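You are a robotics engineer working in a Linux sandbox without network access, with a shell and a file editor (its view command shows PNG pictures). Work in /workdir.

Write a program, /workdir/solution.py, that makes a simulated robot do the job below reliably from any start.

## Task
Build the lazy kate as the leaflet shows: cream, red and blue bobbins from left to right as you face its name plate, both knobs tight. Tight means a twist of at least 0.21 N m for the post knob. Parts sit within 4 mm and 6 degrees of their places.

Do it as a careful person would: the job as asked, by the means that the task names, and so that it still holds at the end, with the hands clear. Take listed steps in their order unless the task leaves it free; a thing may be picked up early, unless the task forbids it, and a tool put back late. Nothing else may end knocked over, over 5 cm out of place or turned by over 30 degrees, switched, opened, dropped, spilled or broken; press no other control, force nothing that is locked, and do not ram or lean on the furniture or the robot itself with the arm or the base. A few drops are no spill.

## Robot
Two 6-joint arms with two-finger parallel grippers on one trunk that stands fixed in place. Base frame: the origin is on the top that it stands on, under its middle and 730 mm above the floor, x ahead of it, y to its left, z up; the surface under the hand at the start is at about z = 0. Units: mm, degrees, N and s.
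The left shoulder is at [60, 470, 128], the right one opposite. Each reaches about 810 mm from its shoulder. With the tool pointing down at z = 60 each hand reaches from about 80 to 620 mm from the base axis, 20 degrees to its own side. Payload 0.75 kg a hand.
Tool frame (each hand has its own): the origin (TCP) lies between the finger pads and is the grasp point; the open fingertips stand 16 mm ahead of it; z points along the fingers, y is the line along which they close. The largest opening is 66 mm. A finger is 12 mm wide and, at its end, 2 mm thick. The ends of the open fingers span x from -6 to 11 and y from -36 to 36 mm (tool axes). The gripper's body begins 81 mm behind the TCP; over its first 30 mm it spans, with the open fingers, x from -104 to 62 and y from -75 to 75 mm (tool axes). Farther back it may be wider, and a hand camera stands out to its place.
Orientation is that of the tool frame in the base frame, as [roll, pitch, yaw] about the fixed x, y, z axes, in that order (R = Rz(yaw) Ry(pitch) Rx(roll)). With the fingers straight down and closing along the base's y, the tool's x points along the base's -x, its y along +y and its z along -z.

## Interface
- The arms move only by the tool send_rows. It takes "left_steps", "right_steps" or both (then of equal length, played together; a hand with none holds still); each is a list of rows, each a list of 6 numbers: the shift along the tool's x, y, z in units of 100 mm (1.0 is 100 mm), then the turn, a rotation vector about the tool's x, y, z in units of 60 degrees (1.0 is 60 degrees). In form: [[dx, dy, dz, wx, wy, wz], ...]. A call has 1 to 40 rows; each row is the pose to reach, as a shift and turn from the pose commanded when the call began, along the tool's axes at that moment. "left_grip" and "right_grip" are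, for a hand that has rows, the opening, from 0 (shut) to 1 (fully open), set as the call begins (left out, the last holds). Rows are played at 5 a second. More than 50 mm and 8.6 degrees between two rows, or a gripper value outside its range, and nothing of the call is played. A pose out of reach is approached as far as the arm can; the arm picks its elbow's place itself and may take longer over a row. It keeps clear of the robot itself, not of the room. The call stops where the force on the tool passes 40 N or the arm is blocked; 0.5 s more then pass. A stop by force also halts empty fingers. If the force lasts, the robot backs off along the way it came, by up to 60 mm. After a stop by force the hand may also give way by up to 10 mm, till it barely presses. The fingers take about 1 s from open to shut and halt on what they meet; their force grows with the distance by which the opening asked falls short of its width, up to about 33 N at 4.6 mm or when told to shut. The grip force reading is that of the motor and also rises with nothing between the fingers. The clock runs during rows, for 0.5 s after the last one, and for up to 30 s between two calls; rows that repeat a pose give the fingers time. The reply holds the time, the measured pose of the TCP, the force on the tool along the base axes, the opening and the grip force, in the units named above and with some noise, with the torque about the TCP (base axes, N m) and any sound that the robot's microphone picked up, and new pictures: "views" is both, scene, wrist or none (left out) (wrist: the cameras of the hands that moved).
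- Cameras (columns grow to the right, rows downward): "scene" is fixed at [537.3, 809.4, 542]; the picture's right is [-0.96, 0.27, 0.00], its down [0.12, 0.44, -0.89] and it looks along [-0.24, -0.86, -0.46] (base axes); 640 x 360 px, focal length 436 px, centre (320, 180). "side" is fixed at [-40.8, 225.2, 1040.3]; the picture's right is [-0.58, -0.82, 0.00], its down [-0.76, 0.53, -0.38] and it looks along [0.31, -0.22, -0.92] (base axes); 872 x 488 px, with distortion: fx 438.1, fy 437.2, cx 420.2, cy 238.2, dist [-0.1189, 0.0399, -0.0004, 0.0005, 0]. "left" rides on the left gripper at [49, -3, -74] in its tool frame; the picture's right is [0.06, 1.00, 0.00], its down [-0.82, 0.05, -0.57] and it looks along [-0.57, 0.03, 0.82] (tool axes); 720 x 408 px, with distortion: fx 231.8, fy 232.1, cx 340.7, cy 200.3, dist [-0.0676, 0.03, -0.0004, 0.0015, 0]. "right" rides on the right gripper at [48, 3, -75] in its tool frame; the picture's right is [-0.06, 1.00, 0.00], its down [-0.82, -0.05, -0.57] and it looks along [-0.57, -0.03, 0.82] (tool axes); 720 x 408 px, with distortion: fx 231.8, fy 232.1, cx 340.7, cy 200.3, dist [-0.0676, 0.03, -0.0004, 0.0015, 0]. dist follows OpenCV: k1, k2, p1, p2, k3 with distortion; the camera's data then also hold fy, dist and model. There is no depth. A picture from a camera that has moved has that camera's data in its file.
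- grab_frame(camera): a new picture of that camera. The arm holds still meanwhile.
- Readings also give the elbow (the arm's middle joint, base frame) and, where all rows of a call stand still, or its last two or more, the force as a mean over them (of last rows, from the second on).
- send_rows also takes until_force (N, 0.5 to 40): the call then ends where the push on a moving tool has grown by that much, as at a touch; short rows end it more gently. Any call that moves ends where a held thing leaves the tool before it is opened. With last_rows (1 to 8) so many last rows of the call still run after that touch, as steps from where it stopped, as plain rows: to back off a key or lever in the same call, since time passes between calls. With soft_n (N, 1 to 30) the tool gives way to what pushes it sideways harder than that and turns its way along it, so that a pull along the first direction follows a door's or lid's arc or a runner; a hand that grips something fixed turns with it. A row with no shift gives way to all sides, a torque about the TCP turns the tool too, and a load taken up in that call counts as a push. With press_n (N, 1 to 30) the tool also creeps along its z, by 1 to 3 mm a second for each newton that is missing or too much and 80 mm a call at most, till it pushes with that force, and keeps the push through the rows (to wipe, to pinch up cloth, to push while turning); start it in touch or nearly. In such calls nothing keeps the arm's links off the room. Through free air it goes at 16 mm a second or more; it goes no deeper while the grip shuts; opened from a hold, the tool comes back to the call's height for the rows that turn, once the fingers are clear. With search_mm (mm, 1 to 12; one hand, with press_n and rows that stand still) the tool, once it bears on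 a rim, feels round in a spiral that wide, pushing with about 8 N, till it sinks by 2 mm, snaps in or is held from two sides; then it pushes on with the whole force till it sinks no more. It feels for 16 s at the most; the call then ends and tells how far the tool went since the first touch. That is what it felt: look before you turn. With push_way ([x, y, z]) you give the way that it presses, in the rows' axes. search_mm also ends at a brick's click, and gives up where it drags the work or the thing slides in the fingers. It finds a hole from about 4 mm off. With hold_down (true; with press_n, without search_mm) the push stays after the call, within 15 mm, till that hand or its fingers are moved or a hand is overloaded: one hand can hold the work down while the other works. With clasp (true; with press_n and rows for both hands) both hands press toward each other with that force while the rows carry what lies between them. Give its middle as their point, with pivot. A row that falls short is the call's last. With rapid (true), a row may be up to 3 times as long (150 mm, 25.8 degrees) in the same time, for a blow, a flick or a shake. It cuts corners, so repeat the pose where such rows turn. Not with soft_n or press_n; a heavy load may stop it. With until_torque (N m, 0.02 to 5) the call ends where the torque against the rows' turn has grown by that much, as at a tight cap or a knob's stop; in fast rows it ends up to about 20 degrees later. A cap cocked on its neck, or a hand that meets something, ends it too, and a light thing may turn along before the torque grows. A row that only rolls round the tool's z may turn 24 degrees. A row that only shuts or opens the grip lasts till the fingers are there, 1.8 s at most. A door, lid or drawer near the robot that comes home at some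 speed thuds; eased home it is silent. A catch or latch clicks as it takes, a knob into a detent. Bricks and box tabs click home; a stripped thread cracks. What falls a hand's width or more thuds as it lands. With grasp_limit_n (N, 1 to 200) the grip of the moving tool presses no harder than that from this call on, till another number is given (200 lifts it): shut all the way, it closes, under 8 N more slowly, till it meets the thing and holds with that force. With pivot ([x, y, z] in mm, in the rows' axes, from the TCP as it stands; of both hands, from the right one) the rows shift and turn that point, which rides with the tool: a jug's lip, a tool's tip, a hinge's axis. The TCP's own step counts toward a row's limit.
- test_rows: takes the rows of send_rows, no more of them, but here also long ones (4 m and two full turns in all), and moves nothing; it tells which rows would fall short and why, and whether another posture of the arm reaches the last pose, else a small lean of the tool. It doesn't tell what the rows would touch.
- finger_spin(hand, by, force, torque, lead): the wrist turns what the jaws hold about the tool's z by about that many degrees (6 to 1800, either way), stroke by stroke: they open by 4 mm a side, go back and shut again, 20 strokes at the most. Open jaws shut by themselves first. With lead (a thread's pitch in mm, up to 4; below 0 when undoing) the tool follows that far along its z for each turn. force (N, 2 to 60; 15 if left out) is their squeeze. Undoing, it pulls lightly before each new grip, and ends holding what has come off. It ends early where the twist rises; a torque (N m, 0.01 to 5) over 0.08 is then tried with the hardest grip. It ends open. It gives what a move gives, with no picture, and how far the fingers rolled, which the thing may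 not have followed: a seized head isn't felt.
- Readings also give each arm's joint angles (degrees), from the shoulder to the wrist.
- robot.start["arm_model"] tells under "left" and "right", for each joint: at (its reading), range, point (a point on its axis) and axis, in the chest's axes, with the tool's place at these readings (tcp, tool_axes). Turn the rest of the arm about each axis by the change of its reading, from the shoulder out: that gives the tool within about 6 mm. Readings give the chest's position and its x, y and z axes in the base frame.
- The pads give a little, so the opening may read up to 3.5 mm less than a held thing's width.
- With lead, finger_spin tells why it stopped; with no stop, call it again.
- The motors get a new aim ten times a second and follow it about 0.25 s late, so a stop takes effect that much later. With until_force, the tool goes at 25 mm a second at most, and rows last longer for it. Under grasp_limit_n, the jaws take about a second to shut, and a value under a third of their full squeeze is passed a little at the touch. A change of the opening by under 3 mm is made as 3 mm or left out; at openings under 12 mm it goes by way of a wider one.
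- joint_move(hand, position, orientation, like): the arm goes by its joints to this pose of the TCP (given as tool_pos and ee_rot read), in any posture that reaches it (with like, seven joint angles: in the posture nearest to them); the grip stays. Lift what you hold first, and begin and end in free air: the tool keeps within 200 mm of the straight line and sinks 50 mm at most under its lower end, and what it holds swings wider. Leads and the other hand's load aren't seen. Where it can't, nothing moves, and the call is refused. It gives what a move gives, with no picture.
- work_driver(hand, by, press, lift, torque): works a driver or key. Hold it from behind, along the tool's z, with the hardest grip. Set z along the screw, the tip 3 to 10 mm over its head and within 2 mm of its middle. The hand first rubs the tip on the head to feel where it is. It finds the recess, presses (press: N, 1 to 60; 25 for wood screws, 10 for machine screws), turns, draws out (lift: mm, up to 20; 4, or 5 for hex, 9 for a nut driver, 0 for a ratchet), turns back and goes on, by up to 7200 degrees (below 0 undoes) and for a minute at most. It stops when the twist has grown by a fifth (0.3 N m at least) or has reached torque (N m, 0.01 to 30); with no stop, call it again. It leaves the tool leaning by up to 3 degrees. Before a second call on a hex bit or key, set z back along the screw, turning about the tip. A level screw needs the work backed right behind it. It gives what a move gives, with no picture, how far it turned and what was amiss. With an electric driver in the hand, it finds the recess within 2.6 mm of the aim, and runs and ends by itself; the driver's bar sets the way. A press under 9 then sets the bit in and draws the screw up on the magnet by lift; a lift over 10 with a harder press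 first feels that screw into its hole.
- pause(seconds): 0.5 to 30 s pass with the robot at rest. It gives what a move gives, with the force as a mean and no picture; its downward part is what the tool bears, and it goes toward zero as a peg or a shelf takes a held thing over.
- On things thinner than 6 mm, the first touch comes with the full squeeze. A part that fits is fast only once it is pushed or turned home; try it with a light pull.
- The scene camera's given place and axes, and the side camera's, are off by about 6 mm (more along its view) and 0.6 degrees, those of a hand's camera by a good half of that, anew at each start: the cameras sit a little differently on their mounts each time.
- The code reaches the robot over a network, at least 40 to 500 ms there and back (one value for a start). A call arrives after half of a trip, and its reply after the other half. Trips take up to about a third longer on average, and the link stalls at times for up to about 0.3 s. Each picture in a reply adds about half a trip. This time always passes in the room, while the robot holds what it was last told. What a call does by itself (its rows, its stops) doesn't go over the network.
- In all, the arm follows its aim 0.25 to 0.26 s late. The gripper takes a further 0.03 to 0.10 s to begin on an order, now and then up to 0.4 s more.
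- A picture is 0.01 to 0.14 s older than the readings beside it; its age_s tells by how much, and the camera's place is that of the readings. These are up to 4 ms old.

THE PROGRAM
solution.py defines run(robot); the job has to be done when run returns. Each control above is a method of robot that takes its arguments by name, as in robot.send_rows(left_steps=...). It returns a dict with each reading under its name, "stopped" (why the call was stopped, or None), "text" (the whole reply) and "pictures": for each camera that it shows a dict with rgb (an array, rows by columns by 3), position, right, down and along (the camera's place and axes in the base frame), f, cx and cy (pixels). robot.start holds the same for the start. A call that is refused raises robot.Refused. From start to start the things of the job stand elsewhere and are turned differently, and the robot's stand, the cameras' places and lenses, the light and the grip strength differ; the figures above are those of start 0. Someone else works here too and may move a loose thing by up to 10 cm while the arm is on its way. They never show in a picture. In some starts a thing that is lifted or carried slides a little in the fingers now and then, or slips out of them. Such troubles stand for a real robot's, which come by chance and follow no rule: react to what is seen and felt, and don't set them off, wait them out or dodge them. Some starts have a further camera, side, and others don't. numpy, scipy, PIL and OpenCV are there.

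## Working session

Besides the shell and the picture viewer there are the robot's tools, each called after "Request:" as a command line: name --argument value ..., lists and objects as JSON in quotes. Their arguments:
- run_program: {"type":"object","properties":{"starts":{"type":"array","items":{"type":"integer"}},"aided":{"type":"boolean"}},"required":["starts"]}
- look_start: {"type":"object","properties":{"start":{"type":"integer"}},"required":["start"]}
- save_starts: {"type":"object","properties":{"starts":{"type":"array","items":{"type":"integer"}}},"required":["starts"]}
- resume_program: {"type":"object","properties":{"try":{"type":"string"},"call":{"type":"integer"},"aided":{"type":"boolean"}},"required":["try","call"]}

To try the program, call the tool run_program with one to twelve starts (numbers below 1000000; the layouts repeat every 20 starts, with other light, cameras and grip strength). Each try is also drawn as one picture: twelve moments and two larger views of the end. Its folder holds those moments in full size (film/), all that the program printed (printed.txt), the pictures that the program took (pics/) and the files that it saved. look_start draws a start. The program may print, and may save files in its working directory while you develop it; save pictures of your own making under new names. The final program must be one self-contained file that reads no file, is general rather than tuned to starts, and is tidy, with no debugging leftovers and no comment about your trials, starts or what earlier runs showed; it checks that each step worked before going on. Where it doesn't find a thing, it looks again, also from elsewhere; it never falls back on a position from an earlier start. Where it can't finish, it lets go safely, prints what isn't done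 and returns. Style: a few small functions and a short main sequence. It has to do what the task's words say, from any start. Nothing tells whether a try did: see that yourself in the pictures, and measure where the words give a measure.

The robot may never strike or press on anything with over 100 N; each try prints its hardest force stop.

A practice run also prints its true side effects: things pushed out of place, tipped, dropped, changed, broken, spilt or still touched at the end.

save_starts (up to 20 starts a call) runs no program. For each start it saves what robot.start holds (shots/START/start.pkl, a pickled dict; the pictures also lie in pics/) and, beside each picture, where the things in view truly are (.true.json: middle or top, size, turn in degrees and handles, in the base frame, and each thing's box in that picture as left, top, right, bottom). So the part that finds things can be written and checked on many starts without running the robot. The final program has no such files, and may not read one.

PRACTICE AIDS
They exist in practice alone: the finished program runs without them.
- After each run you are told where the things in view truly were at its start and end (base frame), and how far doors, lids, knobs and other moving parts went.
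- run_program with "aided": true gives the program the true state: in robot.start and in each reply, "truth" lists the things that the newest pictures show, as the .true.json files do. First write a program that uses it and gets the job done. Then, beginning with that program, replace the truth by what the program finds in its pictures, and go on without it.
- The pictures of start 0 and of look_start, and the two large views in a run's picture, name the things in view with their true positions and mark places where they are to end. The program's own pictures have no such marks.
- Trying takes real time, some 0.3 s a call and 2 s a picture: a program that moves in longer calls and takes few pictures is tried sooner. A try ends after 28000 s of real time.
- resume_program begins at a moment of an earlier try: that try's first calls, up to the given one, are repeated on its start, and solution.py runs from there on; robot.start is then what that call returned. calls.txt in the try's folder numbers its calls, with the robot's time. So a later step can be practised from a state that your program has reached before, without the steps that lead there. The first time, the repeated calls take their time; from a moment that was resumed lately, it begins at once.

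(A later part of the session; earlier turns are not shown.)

```bash
cd /workdir/dev; cat src/10_geometry.py src/20_kit.py src/30_arm.py
```

```text
"""Build the lazy kate with two arms.

The hand cameras first survey the kit board; fitting the board's and the base's edges in those
pictures calibrates both arms.  Every part is then found by its colour, gripped, measured in the
hand by both cameras, fitted, and looked at again where it should sit.

Poses are 4x4 matrices in the base frame, in mm and degrees.
"""
import copy
import heapq
import itertools
from collections import namedtuple
from contextlib import suppress

import cv2
import numpy as np
from numpy.linalg import inv, norm
from scipy.linalg import block_diag
from scipy.spatial import ConvexHull
from scipy.spatial.transform import Rotation

X, Y, Z = np.eye(3)
RAD = np.pi / 180


class Trouble(Exception):
    """A step did not work out."""


class Lost(Exception):
    """The job cannot go on."""


# ---------------------------------------------------------------- geometry

def turn(vector):
    return cv2.Rodrigues(np.array(vector, float) * RAD)[0]


def turn_of(R):
    return Rotation.from_matrix(R).as_rotvec(degrees=True)


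def pose(place=(0, 0, 0), R=np.eye(3)):
    T = np.eye(4)
    T[:3, :3], T[:3, 3] = R, place
    return T


def apply(T, points):
    return np.asarray(points) @ T[:3, :3].T + T[:3, 3]


def nudge(T, by):
    """T shifted by by[:3] and turned about its own origin by by[3:], in base axes."""
    return pose(T[:3, 3] + by[:3], turn(by[3:]) @ T[:3, :3])


def gap(A, B):
    """The nudge that takes B to A."""
    return np.r_[A[:3, 3] - B[:3, 3], turn_of(A[:3, :3] @ B[:3, :3].T)]


def shifted(T, by):
    return pose(T[:3, 3] + by, T[:3, :3])


def at_height(T, z):
    return shifted(T, Z * (z - T[2, 3]))


def heading_of(way):
    return np.arctan2(way[1], way[0]) / RAD


def pointing(heading, tilt):
    """Tool axes with the fingers tilted from straight down toward a heading."""
    return turn(Z * heading) @ turn(-Y * tilt) @ np.diag([-1., 1, -1])


class Solid:
    """A convex body.  Each row of edges: point, tangent, the two faces' normals, way inward."""

    def __init__(self, corners, colour=None, step=2.0):
        self.corners, self.colour = np.array(corners, float), colour
        hull = ConvexHull(self.corners)
        self.planes = np.unique(hull.equations.round(5), axis=0)
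        self.middle = self.corners.mean(0)
        self.radius = norm(self.corners - self.middle, axis=1).max()
        rows = []
        for face, others in enumerate(hull.neighbors):
            for k, other in enumerate(others):
                n1, n2 = hull.equations[face, :3], hull.equations[other, :3]
                if other > face and n1 @ n2 < 0.9999:
                    a, b = self.corners[np.delete(hull.simplices[face], k)]
                    count = int(norm(b - a) / step) + 1
                    rows += [np.r_[a + (b - a) * (i + 0.5) / count, (b - a) / norm(b - a), n1, n2, -n1 - n2]
                             for i in range(count)]
        self.edges = np.array(rows)
        cells = np.unique((self.edges[:, :3] / (3 * step)).round(), axis=0, return_index=True)[1]
        self.frame = np.vstack([self.corners, self.edges[cells, :3]])

    def distance(self, points):
        return (points @ self.planes[:, :3].T + self.planes[:, 3]).max(-1)

    def hides(self, eye, points, slack):
        """Whether the lines from the eye to the points pass through this solid."""
        near = self.planes[:, :3] @ eye + self.planes[:, 3] + slack
        far = points @ self.planes[:, :3].T + self.planes[:, 3] + slack
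        cross = near / np.where(near == far, 1e-9, near - far)
        enter = np.where((near > 0) & (far <= 0), cross, 0).max(1)
        leave = np.where((near <= 0) & (far > 0), cross, 1).min(1)
        return (enter < leave) & ~((near > 0) & (far > 0)).any(1)


def box(xs, ys, zs, colour=None, step=2.0):
    return Solid(list(itertools.product(xs, ys, zs)), colour, step)


def block(width, zs, colour=None, at=(0, 0)):
    half = np.array([-width, width]) / 2
    return box(at[0] + half, at[1] + half, zs, colour)


def turned(profile, colour=None, sides=24, step=2.0):
    """A solid of revolution about z from (diameter, z) pairs."""
    angles = np.arange(sides) * 2 * np.pi / sides
    return Solid([(d / 2 * np.cos(a), d / 2 * np.sin(a), z) for d, z in profile for a in angles], colour, step)


def hole(width, y, z, up=1, square=False):
    """Edge rows for the mouth of a hole in a face that looks up or down."""
    if square:
        outs = np.repeat([X, Y, -X, -Y], 5, axis=0)
        slide = np.tile(np.linspace(-0.3, 0.3, 5), 4) * width
    else:
        outs = np.array([turn(Z * a) @ X for a in range(0, 360, 24)])
        slide = np.zeros(len(outs))
    return np.array([np.r_[out * width / 2 + np.cross(Z, out) * s + (0, y, z), np.cross(Z, out), Z * up, Z * up, out]
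                     for out, s in zip(outs, slide)])


class Thing:
    """Solids that move together, with the holes that can be seen in the first of them."""

    def __init__(self, name, solids, holes=(), T=np.eye(4)):
        self.name, self.solids, self.T = name, solids, T
        sets = [(solids[0], rows) for rows in holes] + [(solid, solid.edges) for solid in solids]
        self.edges = np.vstack([rows for _, rows in sets])
        self.colours = np.concatenate([[solid.colour or ''] * len(rows) for solid, rows in sets])

    def placed(self, T=None):
        return [(solid, self.T if T is None else T) for solid in self.solids]


def solids_of(things):
    return [pair for thing in things for pair in thing.placed()]


class Obstacles:
    """A list of (solid, pose), made ready for many questions."""

    def __init__(self, placed):
        self.placed = [(solid, inv(T), apply(T, solid.frame)) for solid, T in placed]
        self.low = np.array([frame.min(0) for _, _, frame in self.placed]).reshape(-1, 3)
        self.high = np.array([frame.max(0) for _, _, frame in self.placed]).reshape(-1, 3)

    def clearance(self, movers, enough=15.0):
        """The least distance from these (solid, pose) pairs, counted up to `enough`."""
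        least = enough
        for a, A in movers:
            corners = apply(A, a.corners)
            apart = np.maximum(self.low - corners.max(0), corners.min(0) - self.high).max(1)
            for k in np.flatnonzero(apart < max(least, 0)):
                b, back, frame = self.placed[k]
                distance = min(b.distance(apply(back @ A, a.frame)).min(), a.distance(apply(inv(A), frame)).min())
                least = min(least, max(distance, apart[k]) if apart[k] > 0 else distance)
        return least


def hidden(eye, points, placed, slack=0.4):
    """Which points lie behind one of the (solid, pose) pairs."""
    covered = np.zeros(len(points), bool)
    rays = (points - eye) / norm(points - eye, axis=1)[:, None]
    for solid, T in placed:
        toward = apply(T, solid.middle) - eye
        near = np.flatnonzero(~covered & (toward @ toward - np.maximum(rays @ toward, 0) ** 2 < (solid.radius + 3) ** 2))
        if len(near):
            back = inv(T)
            covered[near] = solid.hides(apply(back, eye), apply(back, points[near]), slack)
    return covered


# ---------------------------------------------------------------- the kit

BOARD_TOP, BASE_TOP = 9.0, 42.0
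ROD_HOLES, POST_HOLES = (72, 0, -72), (132, -132)      # from left to right, facing the name plate
STEPS = ([('rod', y) for y in ROD_HOLES] + [('whorl', y) for y in ROD_HOLES]
         + list(zip(('cream bobbin', 'red bobbin', 'blue bobbin'), ROD_HOLES))
         + [('post', y) for y in POST_HOLES] + [('rail', 0)] + [('knob', y) for y in POST_HOLES])
STANDS = {'rod': [(60, y, 86) for y in (-225, -285, -345)], 'post': [(-110, y, 90.5) for y in (230, -230)]}
BASE_ON_BOARD = pose((-30, 0, 0))
UPRIGHT, ON_SIDE, UPSIDE_DOWN = np.eye(3), turn(Y * 90), turn(X * 180)


def make_board():
    solids = [box((-165, 165), (-440, 440), (8.4, BOARD_TOP), 'green', 5), box((-164, 164), (-439, 439), (-20, 8.5), step=5)]
    solids += [block(28, (BOARD_TOP, 37), 'wood', at) for at in STANDS['rod']]
    solids += [block(34, (BOARD_TOP, 33), 'wood', at) for at in STANDS['post']]
    solids += [box((83, 107), (y - 5, y + 5), (BOARD_TOP, 15)) for y in (100, -100)]
    return Thing('board', solids)


def make_base():
    holes = [hole(8.4, y, BASE_TOP) for y in ROD_HOLES] + [hole(15, y, BASE_TOP, square=True) for y in POST_HOLES]
    return Thing('base', [box((-55, 55), (-155, 155), (17, BASE_TOP), 'wood')], holes)


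def make_easel():
    """The leaflet's stand behind the board, in the board's frame."""
    leaflet = Solid([(x, y, z) for y in (-220, 220) for x, z in ((178, 66), (178, 88), (378, 352), (420, 352), (420, 66))], step=8)
    return Thing('easel', [leaflet] + [box((191, 420), (y - 14, y + 14), (0, 66), step=8) for y in (200, -200)])


def make_foot(shoulder):
    profiles = [(242, 0), (242, 25)], [(170, 25), (170, 80), (140, 173)]
    return [Solid(turned(profile).corners + shoulder * (1, 1, 0), step=5) for profile in profiles]


def make_room(shoulders):
    """The table top, the robot's trunk, the feet of its arms, and walls that may stand at the table's ends."""
    trunk = [turned([(125, 0), (125, 120)], step=8), turned([(70, 120), (70, 900)], step=12)]
    feet = [solid for shoulder in shoulders for solid in make_foot(shoulder)]
    walls = [box((-400, 800), (side * 615, side * 700), (0, 900), step=100) for side in (-1, 1)]
    return Thing('room', [box((-100, 800), (-700, 700), (-50, 0), step=100)] + trunk + feet + walls)


def grasp(tilt, height, pad, cost=0.0, heading=0):
    """A tool pose in a part's frame: the point `pad` (tool x, z) lies on the part's axis at that height."""
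    return pose(Z * height, pointing(heading, tilt)) @ pose((-pad[0], 0, -pad[1])), cost


def tip_grasps(tilts, height, heading=0):
    """Grasps with the very fingertips, for flat things."""
    return [grasp(tilt, height, (4 + np.clip(tilt / 10, -4, 4), 14.5), abs(tilt - 20) / 40, heading) for tilt in tilts]


class Part(Thing):
    """A loose part, with its origin in its middle and z along its holes or its length."""

    rests = (UPRIGHT,)          # ways in which it can lie
    leans = ()                  # further turns from these in which it may be found
    spins = range(0, 360, 15)   # turns about z that leave it alike
    reversible = True           # whether it is alike upside down
    spare_grasps = []           # further grasps, only for setting it down elsewhere or another way up
    onto = None                 # the kind of part that it is put onto
    drops = (0,)                # how far above its seat it may be let go
    lenience = 0.0              # how far its edges count from nearby where their colour seems wrong
    skin = np.zeros((0, 3))     # points whose colour tells it from parts of the same shape
    width = seat = entry = 0.0  # where it is gripped; heights of its middle in place, and as it starts to go on

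    def __init__(self, name, colour, solids, holes=()):
        super().__init__(name, solids, holes)
        self.colour, self.views = colour, []
        self.fitted = self.seen_twice = False
        self.corners = np.vstack([solid.corners for solid in solids])

    def straighten(self):
        """Choose among its alike poses the one with z, and then x, pointing most upward."""
        if self.reversible and self.T[2, 2] < 0:
            self.T = self.T @ pose(R=UPSIDE_DOWN)
        if len(self.spins) > 4:
            self.T = self.T @ pose(R=turn(Z * np.arctan2(self.T[2, 1], self.T[2, 0]) / RAD))

    def alike(self, T):
        flips = (UPRIGHT, UPSIDE_DOWN) if self.reversible else (UPRIGHT,)
        return [T @ pose(R=flip @ turn(Z * spin)) for flip in flips for spin in self.spins]

    def as_gripped(self):
        """The poses that it may have once the fingers have shut on it, each with a cost."""
        return [(up, shifted(T, Z * up)) for T in self.alike(self.T) for up in (0, 1.5)]


class Rod(Part):
    width, seat, entry, rests = 8.0, 93.0, 119.0, (ON_SIDE,)
    grasps = [grasp(tilt, 50, (4, depth), abs(tilt - 35) / 40 + (depth - 4) / 4) for tilt in (20, 35, 50, 65) for depth in (4, 15.5)]

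    def __init__(self):
        super().__init__('rod', 'steel', [turned([(5, -77), (8, -75), (8, 75), (5, 77)], 'steel', 16)])


class Whorl(Part):
    width, seat, entry, onto, drops = 35.5, 47.0, 175.0, 'rod', (6, 20, 35, 50, 65)
    leans = (X * 25, X * -25, Y * 25, Y * -25)
    grasps = tip_grasps((-20, 0, 15, 30, 40, 48), -2)

    def __init__(self):
        super().__init__('whorl', 'brown', [turned([(35.5, -5), (35.5, 5)], 'brown')], [hole(10, 0, 5 * s, s) for s in (1, -1)])


class Bobbin(Part):
    width, seat, entry, onto, rests, drops = 55.0, 98.0, 216.0, 'rod', (UPRIGHT, ON_SIDE), (0, 15, 30)
    skin = np.array([turn(Z * angle) @ (27, 0, z) for angle in range(0, 360, 20) for z in (-30, -15, 0, 15, 30)])
    grasps = [grasp(tilt, 22, (4, 6), abs(tilt - 40) / 40) for tilt in (15, 30, 45, 60, 72)]

    def __init__(self, colour):
        solids = [turned([(55.2, 41 * s), (55.2, 46 * s)], 'wood') for s in (1, -1)] + [turned([(52.8, -41), (52.8, 41)], colour)]
        super().__init__(colour + ' bobbin', colour, solids, [hole(10, 0, 46 * s, s) for s in (1, -1)])


class Post(Part):
    width, seat, entry, rests, leans = 22.0, 100.0, 121.5, (ON_SIDE,), (X * 180,)
    spins, reversible = (0, 90, 180, 270), False
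    grasps = [grasp(tilt, 38, (4, depth), abs(tilt - 25) / 40 + (depth - 4) / 4) for tilt in (-20, 0, 15, 30, 45, 60) for depth in (4, 9)]

    def __init__(self):
        tenon = Solid([(x * w, y * w, z) for w, z in ((7.2, -58), (7.2, -77.5), (5.7, -79.5)) for x in (-1, 1) for y in (-1, 1)], 'wood')
        super().__init__('post', 'wood', [block(21.8, (-58, 52.5), 'wood'), tenon, turned([(8, 52.5), (8, 79.5)], 'steel', 16)])


class Rail(Part):
    width, seat, entry, onto, spins = 26.0, 159.5, 186.5, 'post', (0, 180)
    leans = [Y * angle for angle in (-40, -20, 20, 40, 90)]
    grasps = tip_grasps((0, 10, 20, 30, 40), -3, 90)
    spare_grasps = [(shifted(G, Y * y), cost + abs(y) / 40) for G, cost in grasps for y in (-126, -70, 70, 126)]

    def __init__(self):
        holes = [hole(10.2 if y in ROD_HOLES else 9.3, y, 7 * s, s) for y in ROD_HOLES + POST_HOLES for s in (1, -1)]
        super().__init__('rail', 'brown', [box((-13, 13), (-150, 150), (-7, 7), 'brown')], holes)

    def as_gripped(self):
        """A steep rail is gripped across its corners; a hand that leans sideways tips a flat one over an edge."""
        if 0.4 < abs(self.T[2, 0]) < 0.85:
            return [(0, T) for T in self.alike(self.T @ pose(R=turn(Y * 28 * np.sign(self.T[2, 0]))))]
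        tipped = [(abs(roll) / 6, pose((np.sign(roll) * 13, 0, -7), turn(Y * roll)) @ pose((np.sign(roll) * -13, 0, 7)))
                  for roll in (0, 6, -6, 11, -11)]
        return [(cost, T) for cost, tip in tipped for T in self.alike(self.T @ tip)]


class Knob(Part):
    width, seat, entry, onto, reversible, lenience = 27.0, 175.5, 188.5, 'post', False, 0.25
    leans = [turn(Z * heading) @ X * tilt for tilt in (35, 90) for heading in range(0, 360, 60)] + [X * 180]
    grasps = [grasp(0, -5, (0, 16))]
    spare_grasps = [grasp(tilt, 3, (4, depth), abs(abs(tilt - 90) - 45) / 40 + (depth - 10) / 4)
                    for tilt in (-35, 0, 25, 45, 55, 90, 125, 135, 145, -135) for depth in (10, 13.5)]

    def __init__(self):
        solids = [turned([(27, -3), (27, 9)], 'black'), turned([(14.5, -9), (14.5, -3)], 'brass', 16)]
        super().__init__('knob', 'black', solids, [hole(13.5, 0, 9), hole(14.7, 0, -3, -1)])


# ---------------------------------------------------------------- the arms

UPPER_ARM, FOREARM, HAND = np.array([60., 0, 300]), 300.0, 199.7
JOINT_AXES = (Z, Y, Y, X, Y, X)
JOINT_LOW = np.array([-170, -70, 22, -110, 14, -168])
JOINT_HIGH = np.array([170, 66, 168, 110, 119, 168])
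WRIST_TO_TOOL = pose(X * HAND, turn(Y * 90))
ELBOW_ROOM = 70     # how far an elbow may swing outward of its shoulder: a wall may stand there
MAX_OPENING = 66.0
CAMERA = np.array([48.5, 0, -74.5])


def finger_solids(side):
    tip = [(x, side * y, 16) for x in (-0.8, 9.2) for y in (0, 1.7)]
    root = [(x, side * y, -30) for x in (-17, 18) for y in (0, 22)]
    return [Solid(tip + root, 'black', 1.5), box((-25, 28), (0, side * 25), (-81, -30), step=4)]


FINGERS = {side: finger_solids(side) for side in (-1, 1)}
GRIPPER = [box((-28, 28), (-74, 74), (-105, -80), step=4), box((-104, -30), (-23, 23), (-138, -92), step=4),
           box((28, 62), (-14, 14), (-93, -71), step=4), box((-32, 32), (-40, 40), (-225, -105), step=5)]
UPPER_LINK = box((-30, 75), (-35, 35), (100, 325), step=8)
FORE_LINK = box((0, 300), (-35, 35), (-30, 30), step=8)


def hand_solids(T, opening):
    fingers = [(solid, T @ pose(Y * side * opening / 2)) for side in (-1, 1) for solid in FINGERS[side]]
    return fingers + [(solid, T) for solid in GRIPPER]


def link_poses(root, q):
    """The frames after each of the six joints."""
    frames = [root]
    for offset, axis, angle in zip((0 * X, 0 * X, UPPER_ARM, X * FOREARM, 0 * X, 0 * X), JOINT_AXES, q - [0, 0, 90, 0, 0, 0]):
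        frames.append(frames[-1] @ pose(offset, turn(axis * angle)))
    return frames[1:]


def forward(root, q):
    return link_poses(root, q)[-1] @ WRIST_TO_TOOL


def inverse(root, T):
    """Joint angles for a tool pose, elbow up; an arm that is too short is given stretched."""
    W = inv(root) @ T @ inv(WRIST_TO_TOOL)
    x, y, z = W[:3, 3]
    reach, upper = norm(W[:3, 3]), norm(UPPER_ARM)
    rise = np.arcsin(z / reach)
    up = (rise + np.arccos(np.clip((upper ** 2 + reach ** 2 - FOREARM ** 2) / (2 * upper * reach), -1, 1))) / RAD
    fore = (rise - np.arccos(np.clip((FOREARM ** 2 + reach ** 2 - upper ** 2) / (2 * FOREARM * reach), -1, 1))) / RAD
    waist, shoulder = np.arctan2(y, x) / RAD, np.arctan2(UPPER_ARM[2], UPPER_ARM[0]) / RAD - up
    M = (turn(Z * waist) @ turn(-Y * fore)).T @ W[:3, :3]
    wrist = np.arctan2(M[1, 0], -M[2, 0]), np.arccos(np.clip(M[0, 0], -1, 1)), np.arctan2(M[0, 1], M[0, 2])
    return np.r_[waist, shoulder, 90 - shoulder - fore, np.array(wrist) / RAD]


def timed(root, path, pace):
    """Rows along a path of joint postures that start and end gently."""
    tools = [forward(root, q) for q in path]
    legs = [max(norm(gap(B, A)[:3]) / pace, norm(gap(B, A)[3:]) / 6.5, np.abs(b - a).max() / 7, 1e-6)
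            for A, B, a, b in zip(tools, tools[1:], path, path[1:])]
    marks = np.r_[0, np.cumsum(legs)]
    count = int(np.ceil(marks[-1])) + (2 if marks[-1] > 1 else 0)
    speeds = np.minimum(np.minimum(np.arange(1, count + 1), np.arange(count, 0, -1)) / 2, 1)
    return [np.array([np.interp(t, marks, column) for column in path.T]) for t in np.cumsum(speeds) / speeds.sum() * marks[-1]]


class Arm:
    """One arm.  Joint angles are as read; tool poses are true ones, by the calibration."""

    # joint offsets, the arm's foot (shift, tilt), the camera's mount (shift, turn)
    ERROR_SPREAD = np.array([2, 2, 2, 4, 4, 5] + [8, 8, 4, 0.7, 0.7] + [5, 5, 7, 0.5, 0.5, 0.5])

    def __init__(self, robot, side):
        self.robot, self.side = robot, side
        self.root = pose(np.add(robot.start['arm_model'][side]['point'][1], robot.start['chest position']))
        self.outward = np.sign(self.root[1, 3])
        self.foot = Obstacles([(solid, np.eye(4)) for solid in make_foot(self.root[:3, 3])])
        self.barred = []                        # postures that the robot would not take
        self.error, self.green = np.zeros(17), None
        self.load, self.grip = None, None       # the part in the hand and its pose in the tool frame
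        self.read(robot.start)
        self.aim = self.q.copy()                # what the joints were last told
        self.sag = np.zeros(6)                  # how far they rest from their aim, friction aside
        self.way = np.zeros(6)                  # which way each was last driven

    def read(self, reply):
        angles = Rotation.from_euler('xyz', reply[self.side + '_ee_rot'], degrees=True)
        self.q = inverse(self.root, pose(reply[self.side + '_tool_pos'], angles.as_matrix()))
        self.opening = reply[self.side + '_opening']
        if self.load:
            self.load.T = self.tool() @ self.grip

    def hold(self, part):
        self.load, self.grip = part, inv(self.tool()) @ part.T

    def true_root(self):
        return nudge(self.root, np.r_[self.error[6:11], 0])

    def links(self, q):
        return link_poses(self.true_root(), q + self.error[:6])

    def tool(self, q=None):
        return self.links(self.q if q is None else q)[-1] @ WRIST_TO_TOOL

    def joints(self, T):
        return inverse(self.true_root(), T) - self.error[:6]

    def allows(self, q, margin=0):
        if np.any(q < JOINT_LOW + margin) or np.any(q > JOINT_HIGH - margin):
            return False
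        if margin >= 0 and any(norm(q - barred) < 12 for barred in self.barred):
            return False
        forward_lean = (turn(Y * q[1]) @ UPPER_ARM)[0]
        return forward_lean > 0 or forward_lean * np.sin(q[0] * RAD) * self.outward < ELBOW_ROOM

    def solids(self, q=None, opening=None):
        links = self.links(self.q if q is None else q)
        hand = hand_solids(links[-1] @ WRIST_TO_TOOL, self.opening if opening is None else opening)
        return hand + [(FORE_LINK, links[2]), (UPPER_LINK, links[1])]

    def own_room(self, q, opening):
        """How much nearer to the arm's own foot the robot's guard would let the hand come."""
        return self.foot.clearance(hand_solids(forward(self.root, q), opening), 30) - 10

    def friction(self, q):
        """Half the angle by which each joint's aim can change before the joint follows."""
        lever = norm(self.tool(q)[:2, 3] - self.root[:2, 3])
        return np.array([0.1, 0.1 + lever / 1100, 0.3, 0.04, 0.04, 0.04])

    def send(self, aims, opening=None, **options):
        """Play joint aims as the rows of one call.  Gives the reply."""
        start = inv(forward(self.root, self.aim))
        steps = [start @ forward(self.root, q) for q in aims]
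        options[self.side + '_steps'] = [np.r_[S[:3, 3] / 100, turn_of(S[:3, :3]) / 60].tolist() for S in steps]
        if opening is not None:
            options[self.side + '_grip'] = float(np.clip(opening / MAX_OPENING, 0, 1))
        try:
            reply = self.robot.send_rows(**options)
        except self.robot.Refused as refusal:
            raise Trouble('a move of the %s arm was refused: %s' % (self.side, refusal))
        self.read(reply)
        short = 'out of reach' in reply['text']
        self.aim = self.q.copy() if reply['stopped'] or short else np.array(aims[-1])
        if short:
            self.barred.append(np.array(aims[-1]))
            raise Trouble('the %s arm falls short of a pose' % self.side)
        if reply['stopped'] and not ('until_torque' in options and 'torque' in reply['stopped']):
            raise Trouble('the %s arm was stopped: %s' % (self.side, reply['stopped']))
        return reply

    def roll(self, angle, pace, **options):
        """Turn the last joint alone, by `pace` degrees a row, and rest there.  Gives the reply."""
        angles = np.linspace(self.aim[5], angle, int(abs(angle - self.aim[5]) / pace) + 2)[1:]
        return self.send([np.r_[self.aim[:5], a] for a in (*angles, angle, angle, angle)], **options)

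    def set_opening(self, opening):
        self.send([self.aim] * (2 + int(abs(self.opening - opening) / 13)), opening)

    def follow(self, path, pace=35.0, touching=False, opening=None):
        """Move through joint postures, allowing for sag and friction; pace is in mm a row."""
        path, before = np.array([self.q, *path]), self.q
        last = path[-1] - path[max(len(path) - 4, 0)]
        self.way = np.where(np.abs(last) > 0.1, np.sign(last), self.way)
        lead = self.sag + self.way * self.friction(path[-1])
        aims = timed(self.root, np.vstack([self.aim, path[1:] + lead]), pace)
        while len(aims) > 30:
            self.send(aims[:25], opening)
            aims = aims[25:]
        self.send(aims + aims[-1:], opening)
        if not touching:
            self.sag += (path[-1] - self.q) * (1 if np.abs(self.q - before).max() > 5 else 0.6)

    def swing(self, q, opening=None):
        self.follow(np.linspace(self.q, q, 9)[1:], opening=opening)

    def straight(self, T):
        """Joint postures along the straight way to T."""
        start = self.tool()
        step = gap(T, start)
        count = int(max(norm(step[:3]) / 8, norm(step[3:]) / 3)) + 1
        return [self.joints(nudge(start, step * (k + 1) / count)) for k in range(count)]

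    def move(self, T, pace=15.0, **options):
        path = self.straight(T)
        if not all(self.allows(q, -6) for q in path):
            raise Trouble('the %s arm cannot move there in a straight line' % self.side)
        self.follow(path, pace, **options)

    def settle(self, T, within=1.0, tries=3):
        """Correct the pose until the tool rests at T."""
        for _ in range(tries):
            miss = gap(T, self.tool())
            if norm(miss[:3]) < within and norm(miss[3:]) < 0.7:
                break
            self.move(T)
```

```bash
cd /workdir/dev; cat src/40_vision.py src/45_finding.py
```

```text
# ---------------------------------------------------------------- seeing

# Middle and spread of log(R/G), log(B/G) and log(G), measured from the board's green.
COLOURS = {
    'green': ((0, 0, -0.05), (0.06, 0.07, 0.35)), 'table': ((0.25, -0.16, 0.7), (0.05, 0.05, 0.25)),
    'wood': ((0.36, -0.31, 0.35), (0.08, 0.11, 0.5)), 'brown': ((0.47, -0.17, -0.25), (0.08, 0.08, 0.35)),
    'black': ((0.19, 0.03, -0.4), (0.05, 0.08, 0.5)), 'steel': ((0.21, -0.08, 0.05), (0.1, 0.12, 0.55)),
    'cream': ((0.23, -0.09, 0.27), (0.04, 0.05, 0.22)), 'red': ((1.05, -0.3, -0.85), (0.25, 0.25, 0.5)),
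    'blue': ((-0.2, 0.4, -0.5), (0.2, 0.17, 0.45)), 'brass': ((0.33, -0.55, 0.2), (0.13, 0.3, 0.6)),
    'shining brown': ((0.36, -0.04, 0.25), (0.04, 0.045, 0.25))}
LINEAR = ((np.arange(256) / 255) ** 2.2).astype(np.float32)


def tones(rgb):
    logs = np.log(cv2.GaussianBlur(rgb.astype(np.float32), (0, 0), 0.7) + 4)
    return np.dstack([logs[..., 0] - logs[..., 1], logs[..., 2] - logs[..., 1], logs[..., 1]])


def board_green(pictures):
    """The tone of the board in one camera: the greenest large cluster of middling brightness."""
    t = np.vstack([tones(picture['rgb'])[:150:3, ::3].reshape(-1, 3) for picture in pictures])
    t = t[(t[:, 0] < 0.1) & (t[:, 1] < 0.1) & (t[:, 2] > 3.8) & (t[:, 2] < 5.2)]
    if len(t) < 200:
        raise Lost('the kit board is not in sight')
    return np.median(t[t[:, 0] < np.percentile(t[:, 0], 10) + 0.06], axis=0)


def likeness(tone, colour):
    shades = [np.float32(COLOURS[name]) for name in (colour, 'shining ' + colour) if name in COLOURS]
    return np.max([np.exp(-0.25 * (((tone - middle) / spread) ** 2).sum(-1)) for middle, spread in shades], axis=0)


def sample(image, pixels):
    flat = np.float32(pixels).reshape(-1, 2)
    padded = np.resize(flat, (len(flat) // 256 + 1, 256, 2))
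    values = cv2.remap(image, padded, None, cv2.INTER_LINEAR, borderMode=cv2.BORDER_REPLICATE)
    return values.reshape((-1,) + image.shape[2:])[:len(flat)].reshape(pixels.shape[:-1] + image.shape[2:])


class View:
    """A picture of a hand camera with the pose that the camera truly had."""

    SLACK_SPREAD = np.array([0.4] * 3 + [0.06] * 3)

    def __init__(self, arm, q, picture, in_sight, lenience=0.0):
        """in_sight: the robot's own solids; lenience: how far an edge counts where its colour is wrong."""
        self.arm, self.q, self.opening, self.in_sight, self.lenience = arm, q, arm.opening, in_sight, lenience
        self.rgb = picture['rgb']
        axes = Rotation.from_matrix(np.c_[picture['right'], picture['down'], picture['along']]).as_matrix()
        self.mount = inv(forward(arm.root, q)) @ pose(picture['position'], axes)
        self.focal = np.array([picture['f'], picture.get('fy', picture['f'])])
        self.centre = np.array([picture['cx'], picture['cy']]) - 0.5
        self.dist = np.array(picture.get('dist', np.zeros(5)), float)
        self.light = cv2.GaussianBlur(LINEAR[self.rgb], (0, 0), 0.6)
        self.tone = tones(self.rgb) - arm.green
        self.slack = np.zeros(6)
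        self.update()

    def update(self):
        self.tool = nudge(self.arm.tool(self.q), self.slack)
        self.T = self.tool @ self.mount @ pose(self.arm.error[11:14], turn(self.arm.error[14:]))
        self.eye, self.into, self.heading = self.T[:3, 3], inv(self.T), heading_of(self.T[:3, 2])
        self.fingers = [(solid, self.tool @ pose(Y * side * self.opening / 2)) for side in (-1, 1) for solid in FINGERS[side]]

    def project(self, points):
        local = apply(self.into, points)
        x, y = np.moveaxis(np.clip(local[..., :2] / np.maximum(local[..., 2:], 1e-3), -3, 3), -1, 0)
        k1, k2, p1, p2, k3 = self.dist
        r2 = x * x + y * y
        grow = 1 + r2 * (k1 + r2 * (k2 + r2 * k3))
        bent = x * grow + 2 * p1 * x * y + p2 * (r2 + 2 * x * x), y * grow + p1 * (r2 + 2 * y * y) + 2 * p2 * x * y
        return np.stack(bent, -1) * self.focal + self.centre

    def frames(self, points, border=4):
        pixels = self.project(points)
        inside = (pixels > border).all(-1) & (pixels < np.array(self.rgb.shape[1::-1]) - border).all(-1)
        return inside & (apply(self.into, points)[..., 2] > 10)

    def sees(self, points, things, own_fingers=False):
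        """Which points are in the picture and hidden by nothing known."""
        seen = self.frames(points)
        for placed, slack in ((self.fingers, 0.4 if own_fingers else -1.2), (self.in_sight, -2), (solids_of(things), 0.4)):
            seen[seen] = ~hidden(self.eye, points[seen], placed, slack)
        return seen

    def outline(self, thing, things, own_fingers=False):
        """Indices of the thing's edge rows that show as outlines or holes, a few pixels apart."""
        edges = thing.edges
        toward = apply(inv(thing.T), self.eye) - edges[:, :3]
        toward /= norm(toward, axis=1)[:, None]
        first, second = (toward * edges[:, 6:9]).sum(1), (toward * edges[:, 9:12]).sum(1)
        mouth = (edges[:, 6:9] == edges[:, 9:12]).all(1)
        rows = np.flatnonzero(((first * second < 0) | (mouth & (first > 0.4))) & (thing.colours != ''))
        cells = (self.project(apply(thing.T, edges[rows, :3])) / 3).round() @ [1, 4096]
        rows = rows[np.unique(cells, return_index=True)[1]]
        return rows[self.sees(apply(thing.T, edges[rows, :3]), things, own_fingers)]

    def match(self, thing, rows, reach):
        """Search across these edges.  Gives points, pixels per mm across, offsets and trust."""
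        points = apply(thing.T, thing.edges[rows, :3])
        pixels = self.project(points)
        slopes = np.stack([self.project(points + 0.1 * axis) - pixels for axis in (X, Y, Z)], -1) / 0.1
        along = np.einsum('nij,nj->ni', slopes, thing.edges[rows, 3:6] @ thing.T[:3, :3].T)
        along /= norm(along, axis=1)[:, None] + 1e-9
        across = along[:, ::-1] * [1, -1]
        inward = np.einsum('ni,nij,nj->n', across, slopes, thing.edges[rows, 12:] @ thing.T[:3, :3].T)
        across *= np.where(inward > 0, -1, 1)[:, None]
        steps = np.arange(-reach - 2.5, reach + 2.6, 0.5)
        lines = pixels[:, None] + steps[:, None] * across[:, None]
        light = sum(sample(self.light, lines + k * along[:, None]) for k in (-1, 0, 1)) / 3
        tone, own = sample(self.tone, lines), np.zeros(lines.shape[:2])
        for colour in set(thing.colours[rows]):
            own[thing.colours[rows] == colour] = likeness(tone[thing.colours[rows] == colour], colour)
        step = norm(light[:, 4:] - light[:, :-4], axis=2)[:, 2:-2]
        left, top, right = step[:, :-2], step[:, 1:-1], step[:, 2:]
        contrast = top / (norm(light[:, 7:-3] + light[:, 3:-7], axis=2) + 0.02)
        inside, outside = np.maximum(own[:, 1:-9], self.lenience), own[:, 9:-1]
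        trust = ((top >= left) & (top > right)) * np.minimum(contrast / 0.15, 1) ** 2 * inside * (1 - 0.7 * outside)
        best = (trust * np.exp(-0.5 * (steps[5:-5] / reach) ** 2)).argmax(1)
        pick = np.arange(len(rows)), best
        peak = 0.25 * (left - right)[pick] / np.minimum((left - 2 * top + right)[pick], -1e-9)
        return points, np.einsum('ni,nij->nj', across, slopes), steps[5:-5][best] + np.clip(peak, -0.5, 0.5), trust[pick]


def twist(points, slopes, about):
    """Pixels across each edge per mm and degree of a nudge about a point."""
    return np.c_[slopes, np.cross(points - about, slopes) * RAD]


def error_slopes(view, points, slopes, on_hand):
    """Pixels across each edge per unit of the arm's calibration."""
    arm, axes = view.arm, view.T[:3, :3]
    camera = twist(points, slopes, view.eye)
    joints = [twist(points, slopes, link[:3, 3])[:, 3:] @ (link[:3, :3] @ axis) for link, axis in zip(arm.links(view.q), JOINT_AXES)]
    body = np.c_[np.transpose(joints), twist(points, slopes, arm.root[:3, 3])[:, :5]] * (not on_hand)
    return -np.c_[body, camera[:, :3] @ axes, camera[:, 3:] @ axes]


def adjust(views, things, spreads, reaches, guides=(), arms=()):
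    """Fit poses to the edges in the views.

    spreads maps each thing to be fitted to how far it may be off (a nudge, or a matrix of six nudges);
    guides are fixed things that steady the views; arms are calibrated along; all things may hide edges.
    """
    starts = {thing: thing.T for thing in spreads}
    items = list(spreads) + list(arms) + list(views)
    spread = [np.array(s, float) for s in spreads.values()] + [Arm.ERROR_SPREAD] * len(arms) + [View.SLACK_SPREAD] * len(views)
    ends = np.cumsum([len(s) for s in spread])
    slot = {item: slice(end - len(s), end) for item, s, end in zip(items, spread, ends)}
    stiffness = block_diag(*(np.diag(s ** -2) if s.ndim == 1 else inv(s @ s.T) for s in spread))
    for reach in reaches:
        blocks = []
        for view in views:
            tips = [Thing('finger', [solid], T=T) for solid, T in view.fingers[::2]] if view.arm in arms else []
            for thing in list(spreads) + list(guides) + tips:
                rows = view.outline(thing, things, thing in tips)
                if thing in tips:
                    rows = rows[thing.edges[rows, 2] > -12]
                if not len(rows):
                    continue
                points, slopes, offsets, trust = view.match(thing, rows, reach)
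                A = np.zeros((len(rows), ends[-1]))
                if thing in spreads:
                    A[:, slot[thing]] = twist(points, slopes, thing.T[:3, 3])
                if thing not in tips:
                    A[:, slot[view]] = -twist(points, slopes, view.tool[:3, 3])
                if view.arm in arms:
                    A[:, slot[view.arm]] = error_slopes(view, points, slopes, thing in tips)
                blocks.append((A, offsets, trust))
        if not blocks:
            return
        A, offsets, trust = (np.concatenate(column) for column in zip(*blocks))
        now = np.concatenate([gap(thing.T, starts[thing]) for thing in spreads] + [a.error for a in arms] + [v.slack for v in views])
        change = np.zeros(len(now))
        for width in (0.7, 0.5, 0.35, 0.3):
            weights = trust / (1 + ((offsets - A @ change) / (width * reach)) ** 2) ** 2 * (3 / reach) ** 2
            change = np.linalg.solve((A.T * weights) @ A + stiffness, A.T @ (weights * offsets) - stiffness @ now)
        for thing in spreads:
            thing.T = nudge(thing.T, change[slot[thing]])
        for arm in arms:
            arm.error = arm.error + change[slot[arm]]
        for view in views:
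            view.slack = view.slack + change[slot[view]]
            view.update()


def support(views, thing, things):
    """The share of the thing's outline that the views confirm, and how much outline they show."""
    found = [view.match(thing, rows, 2)[2:] for view in views if len(rows := view.outline(thing, things))]
    if not found:
        return 0.0, 0
    offsets, trust = (np.concatenate(column) for column in zip(*found))
    return float(np.mean(np.exp(-offsets ** 2 / 1.5) * np.minimum(trust / 0.3, 1))), len(offsets)


# The table as a grid, seen from above.
CELL = 4.0
GRID = np.stack(np.meshgrid(np.arange(20, 600, CELL), np.arange(-620, 621, CELL), indexing='ij'), -1)


def colour_map(views, height, things, colour, against=()):
    """For each cell at this height, how much the views that see it show one colour and not the others."""
    points = np.c_[GRID.reshape(-1, 2), np.full(GRID[..., 0].size, height)]
    total, count = np.zeros(len(points)), np.zeros(len(points))
    for view in views:
        near = np.flatnonzero(norm(points[:, :2] - view.eye[:2], axis=1) < 1.6 * (view.eye[2] - height) + 60)
        near = near[view.sees(points[near], things)]
        tone = sample(view.tone, view.project(points[near]))
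        total[near] += likeness(tone, colour) - sum(likeness(tone, other) for other in against)
        count[near] += 1
    return (total / (count + 0.7)).reshape(GRID.shape[:2])


def best_rectangle(score, half_size, headings):
    """The pose of the rectangle that covers the most score, with the least of it round about."""
    reach = int(norm(np.add(half_size, 24)) / CELL) + 1
    offsets = np.stack(np.mgrid[-reach:reach + 1, -reach:reach + 1], -1) * CELL
    found = []
    for heading in headings:
        beyond = (np.abs(offsets @ turn(Z * heading)[:2, :2]) - half_size).max(-1)
        inside, around = beyond <= 0, (beyond > 6) & (beyond < 24)
        kernel = inside / inside.sum() - around / around.sum()
        sums = cv2.filter2D(np.float32(score), -1, np.float32(kernel), borderType=cv2.BORDER_REPLICATE)
        found.append((sums.max(), heading, tuple(GRID.reshape(-1, 2)[sums.argmax()])))
    _, heading, (x, y) = max(found)
    return pose((x, y, 0), turn(Z * heading))


def on_table(shift, heading):
    """The spread of a thing that stands flat."""
    return [shift, shift, 1e-3, 1e-3, 1e-3, heading]


def pivoted(T, point, axes, spread):
    """The spread of a thing at T that shifts along these axes and turns about them through a point."""
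    nudges = block_diag(axes, axes) * spread
    nudges[:3, 3:] = np.cross(nudges[3:, 3:].T * RAD, T[:3, 3] - point).T
    return nudges


def calibrate(views, arms, board, base):
    """Find the board and the base, and with them the errors of both arms and their cameras."""
    board.T = best_rectangle(colour_map(views, BOARD_TOP, [], 'green', ['table']), (165, 440), range(-30, 31, 2))
    base.T = board.T @ BASE_ON_BOARD
    both = [board, base]
    adjust(views, both, {board: on_table(20, 3)}, (45, 35, 25, 18, 12, 8), arms=arms)
    base.T = best_rectangle(colour_map(views, BASE_TOP, [], 'wood', ['green', 'table']), (55, 155), range(-45, 46, 3))
    adjust(views, both, {board: on_table(20, 3), base: on_table(20, 5)}, (12, 8, 6, 4, 3, 2, 2), arms=arms)
    return min(support(views, thing, both)[0] for thing in both)


# ---------------------------------------------------------------- finding the parts

SURE, CLEAR = 0.45, 0.65    # the support at which a part counts as seen, and as seen beyond doubt


def nearest_views(views, place, things, count=5):
    clear = [view for view in views if view.sees(place[None], things)[0]]
    return sorted(clear, key=lambda view: norm(view.eye - place))[:count]


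def try_pose(views, part, T, others, spread=(10, 10, 3, 10, 10, 15), reaches=(14, 9, 6, 4, 3, 2)):
    """Fit the part from a guess.  Gives how well the views bear it out, and the fitted pose."""
    part.T = T
    adjust(views, others + [part], {part: spread}, reaches)
    share, count = support(views, part, others + [part])
    return share * min(count / 30, 1), part.T


def laid(part, R, place, board, base):
    """The pose of a part that lies turned by R on whatever is at that place."""
    under = [top for thing, top in ((base, BASE_TOP), (board, BOARD_TOP))
             if thing.solids[0].distance(apply(inv(thing.T), (*place[:2], top))) < 1]
    return pose((*place[:2], max(under, default=0) - (part.corners @ R[2]).min()), R)


def level(part):
    """The way of lying flat that is nearest to the part's pose."""
    longest = np.ptp(part.corners, axis=0).argmax()
    ways = [turn(Z * heading) @ R for R in part.rests for heading in range(0, 360, 6)]
    return max(ways, key=lambda R: abs(R[:, longest] @ part.T[:3, longest]))


def colouring(views, part, others):
    """From 0 to 1: how plainly the part's skin, where the views show it, has the part's own colour."""
    points = apply(part.T, part.skin)
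    shown = [likeness(sample(view.tone, view.project(seen)), part.colour)
             for view in views if len(points) and len(seen := points[view.sees(points, others + [part])])]
    return min(np.concatenate(shown).mean() / 0.25, 1) if shown else 1


def try_lying(views, part, R, place, others, reaches):
    """Fit a part that lies loose; a fit that floats, sinks into something or has the wrong colour counts for less."""
    share, T = try_pose(views, part, laid(part, R, place, *others[:2]), others, (10, 10, 2, 6, 6, 15), reaches)
    air = Obstacles(solids_of(others)).clearance(part.placed(), 25)
    return share * colouring(views, part, others) / (1 + (air / 7) ** 2) * (1 + 0.05 * np.abs(T[2, :3]).max() ** 8), T


def best_pose(views, part, R, place, others):
    """The best fit near a place, among the ways in which the part may lie there."""
    near = nearest_views(views, place, others)
    share, T = try_lying(near, part, R, place, others, (14, 9, 6, 4, 3, 2))
    fits = [(share, T)]
    if share > 0.08:
        R = turn(Z * gap(T, pose(R=R))[5]) @ R
        fits += [try_lying(near, part, R @ turn(lean), T[:3, 3], others, (7, 5, 3, 2)) for lean in [0 * X, *part.leans]]
    share, T = max(fits, key=lambda fit: fit[0])
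    if 0.25 < share < CLEAR:
        depth = pointing(heading_of(T[:3, 3] - near[0].eye), 90)[:, 2]
        fits += [try_lying(near, part, R @ turn(lean), T[:3, 3] + depth * by, others, (7, 5, 3, 2))
                 for lean in [0 * X, *part.leans][:6] for by in (-14, 14)]
    return max(fits, key=lambda fit: fit[0])


def candidates(views, part, others):
    """Fits of the part to its stands or else to the patches of its colour, the best first."""
    for at in STANDS.get(part.name, ()):
        T = others[0].T @ pose(at)
        if all(norm(thing.T[:3, 3] - T[:3, 3]) > 15 for thing in others):
            fit = try_pose(nearest_views(views, T[:3, 3], others), part, T, others, (2, 2, 0.5, 1, 1, 2), (6, 4, 3, 2))
            if fit[0] > SURE:
                return [fit]
    fits = []
    for R in part.rests:
        corners = part.corners @ R.T
        half_size, height = np.maximum(np.abs(corners[:, :2]).max(0), CELL), -corners[:, 2].min()
        headings = [0] if np.ptp(half_size) < 1 else range(0, 180, 4 if half_size.max() > 60 else 15)
        for floor, count in ((BOARD_TOP - 2, 10), (BASE_TOP, 2)):
            score = colour_map(views, floor + height + min(height, 5), others, part.colour)
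            for _ in range(count):
                T = best_rectangle(score, half_size, headings)
                score[(np.abs((GRID - T[:2, 3]) @ T[:2, :2]) < half_size + 6).all(-1)] = np.median(score)
                fits.append(best_pose(views, part, T[:3, :3] @ R, T[:3, 3] + Z * (floor + height), others))
                if fits[-1][0] > CLEAR:
                    return fits[-1:]
    return sorted(fits, key=lambda fit: -fit[0])
```

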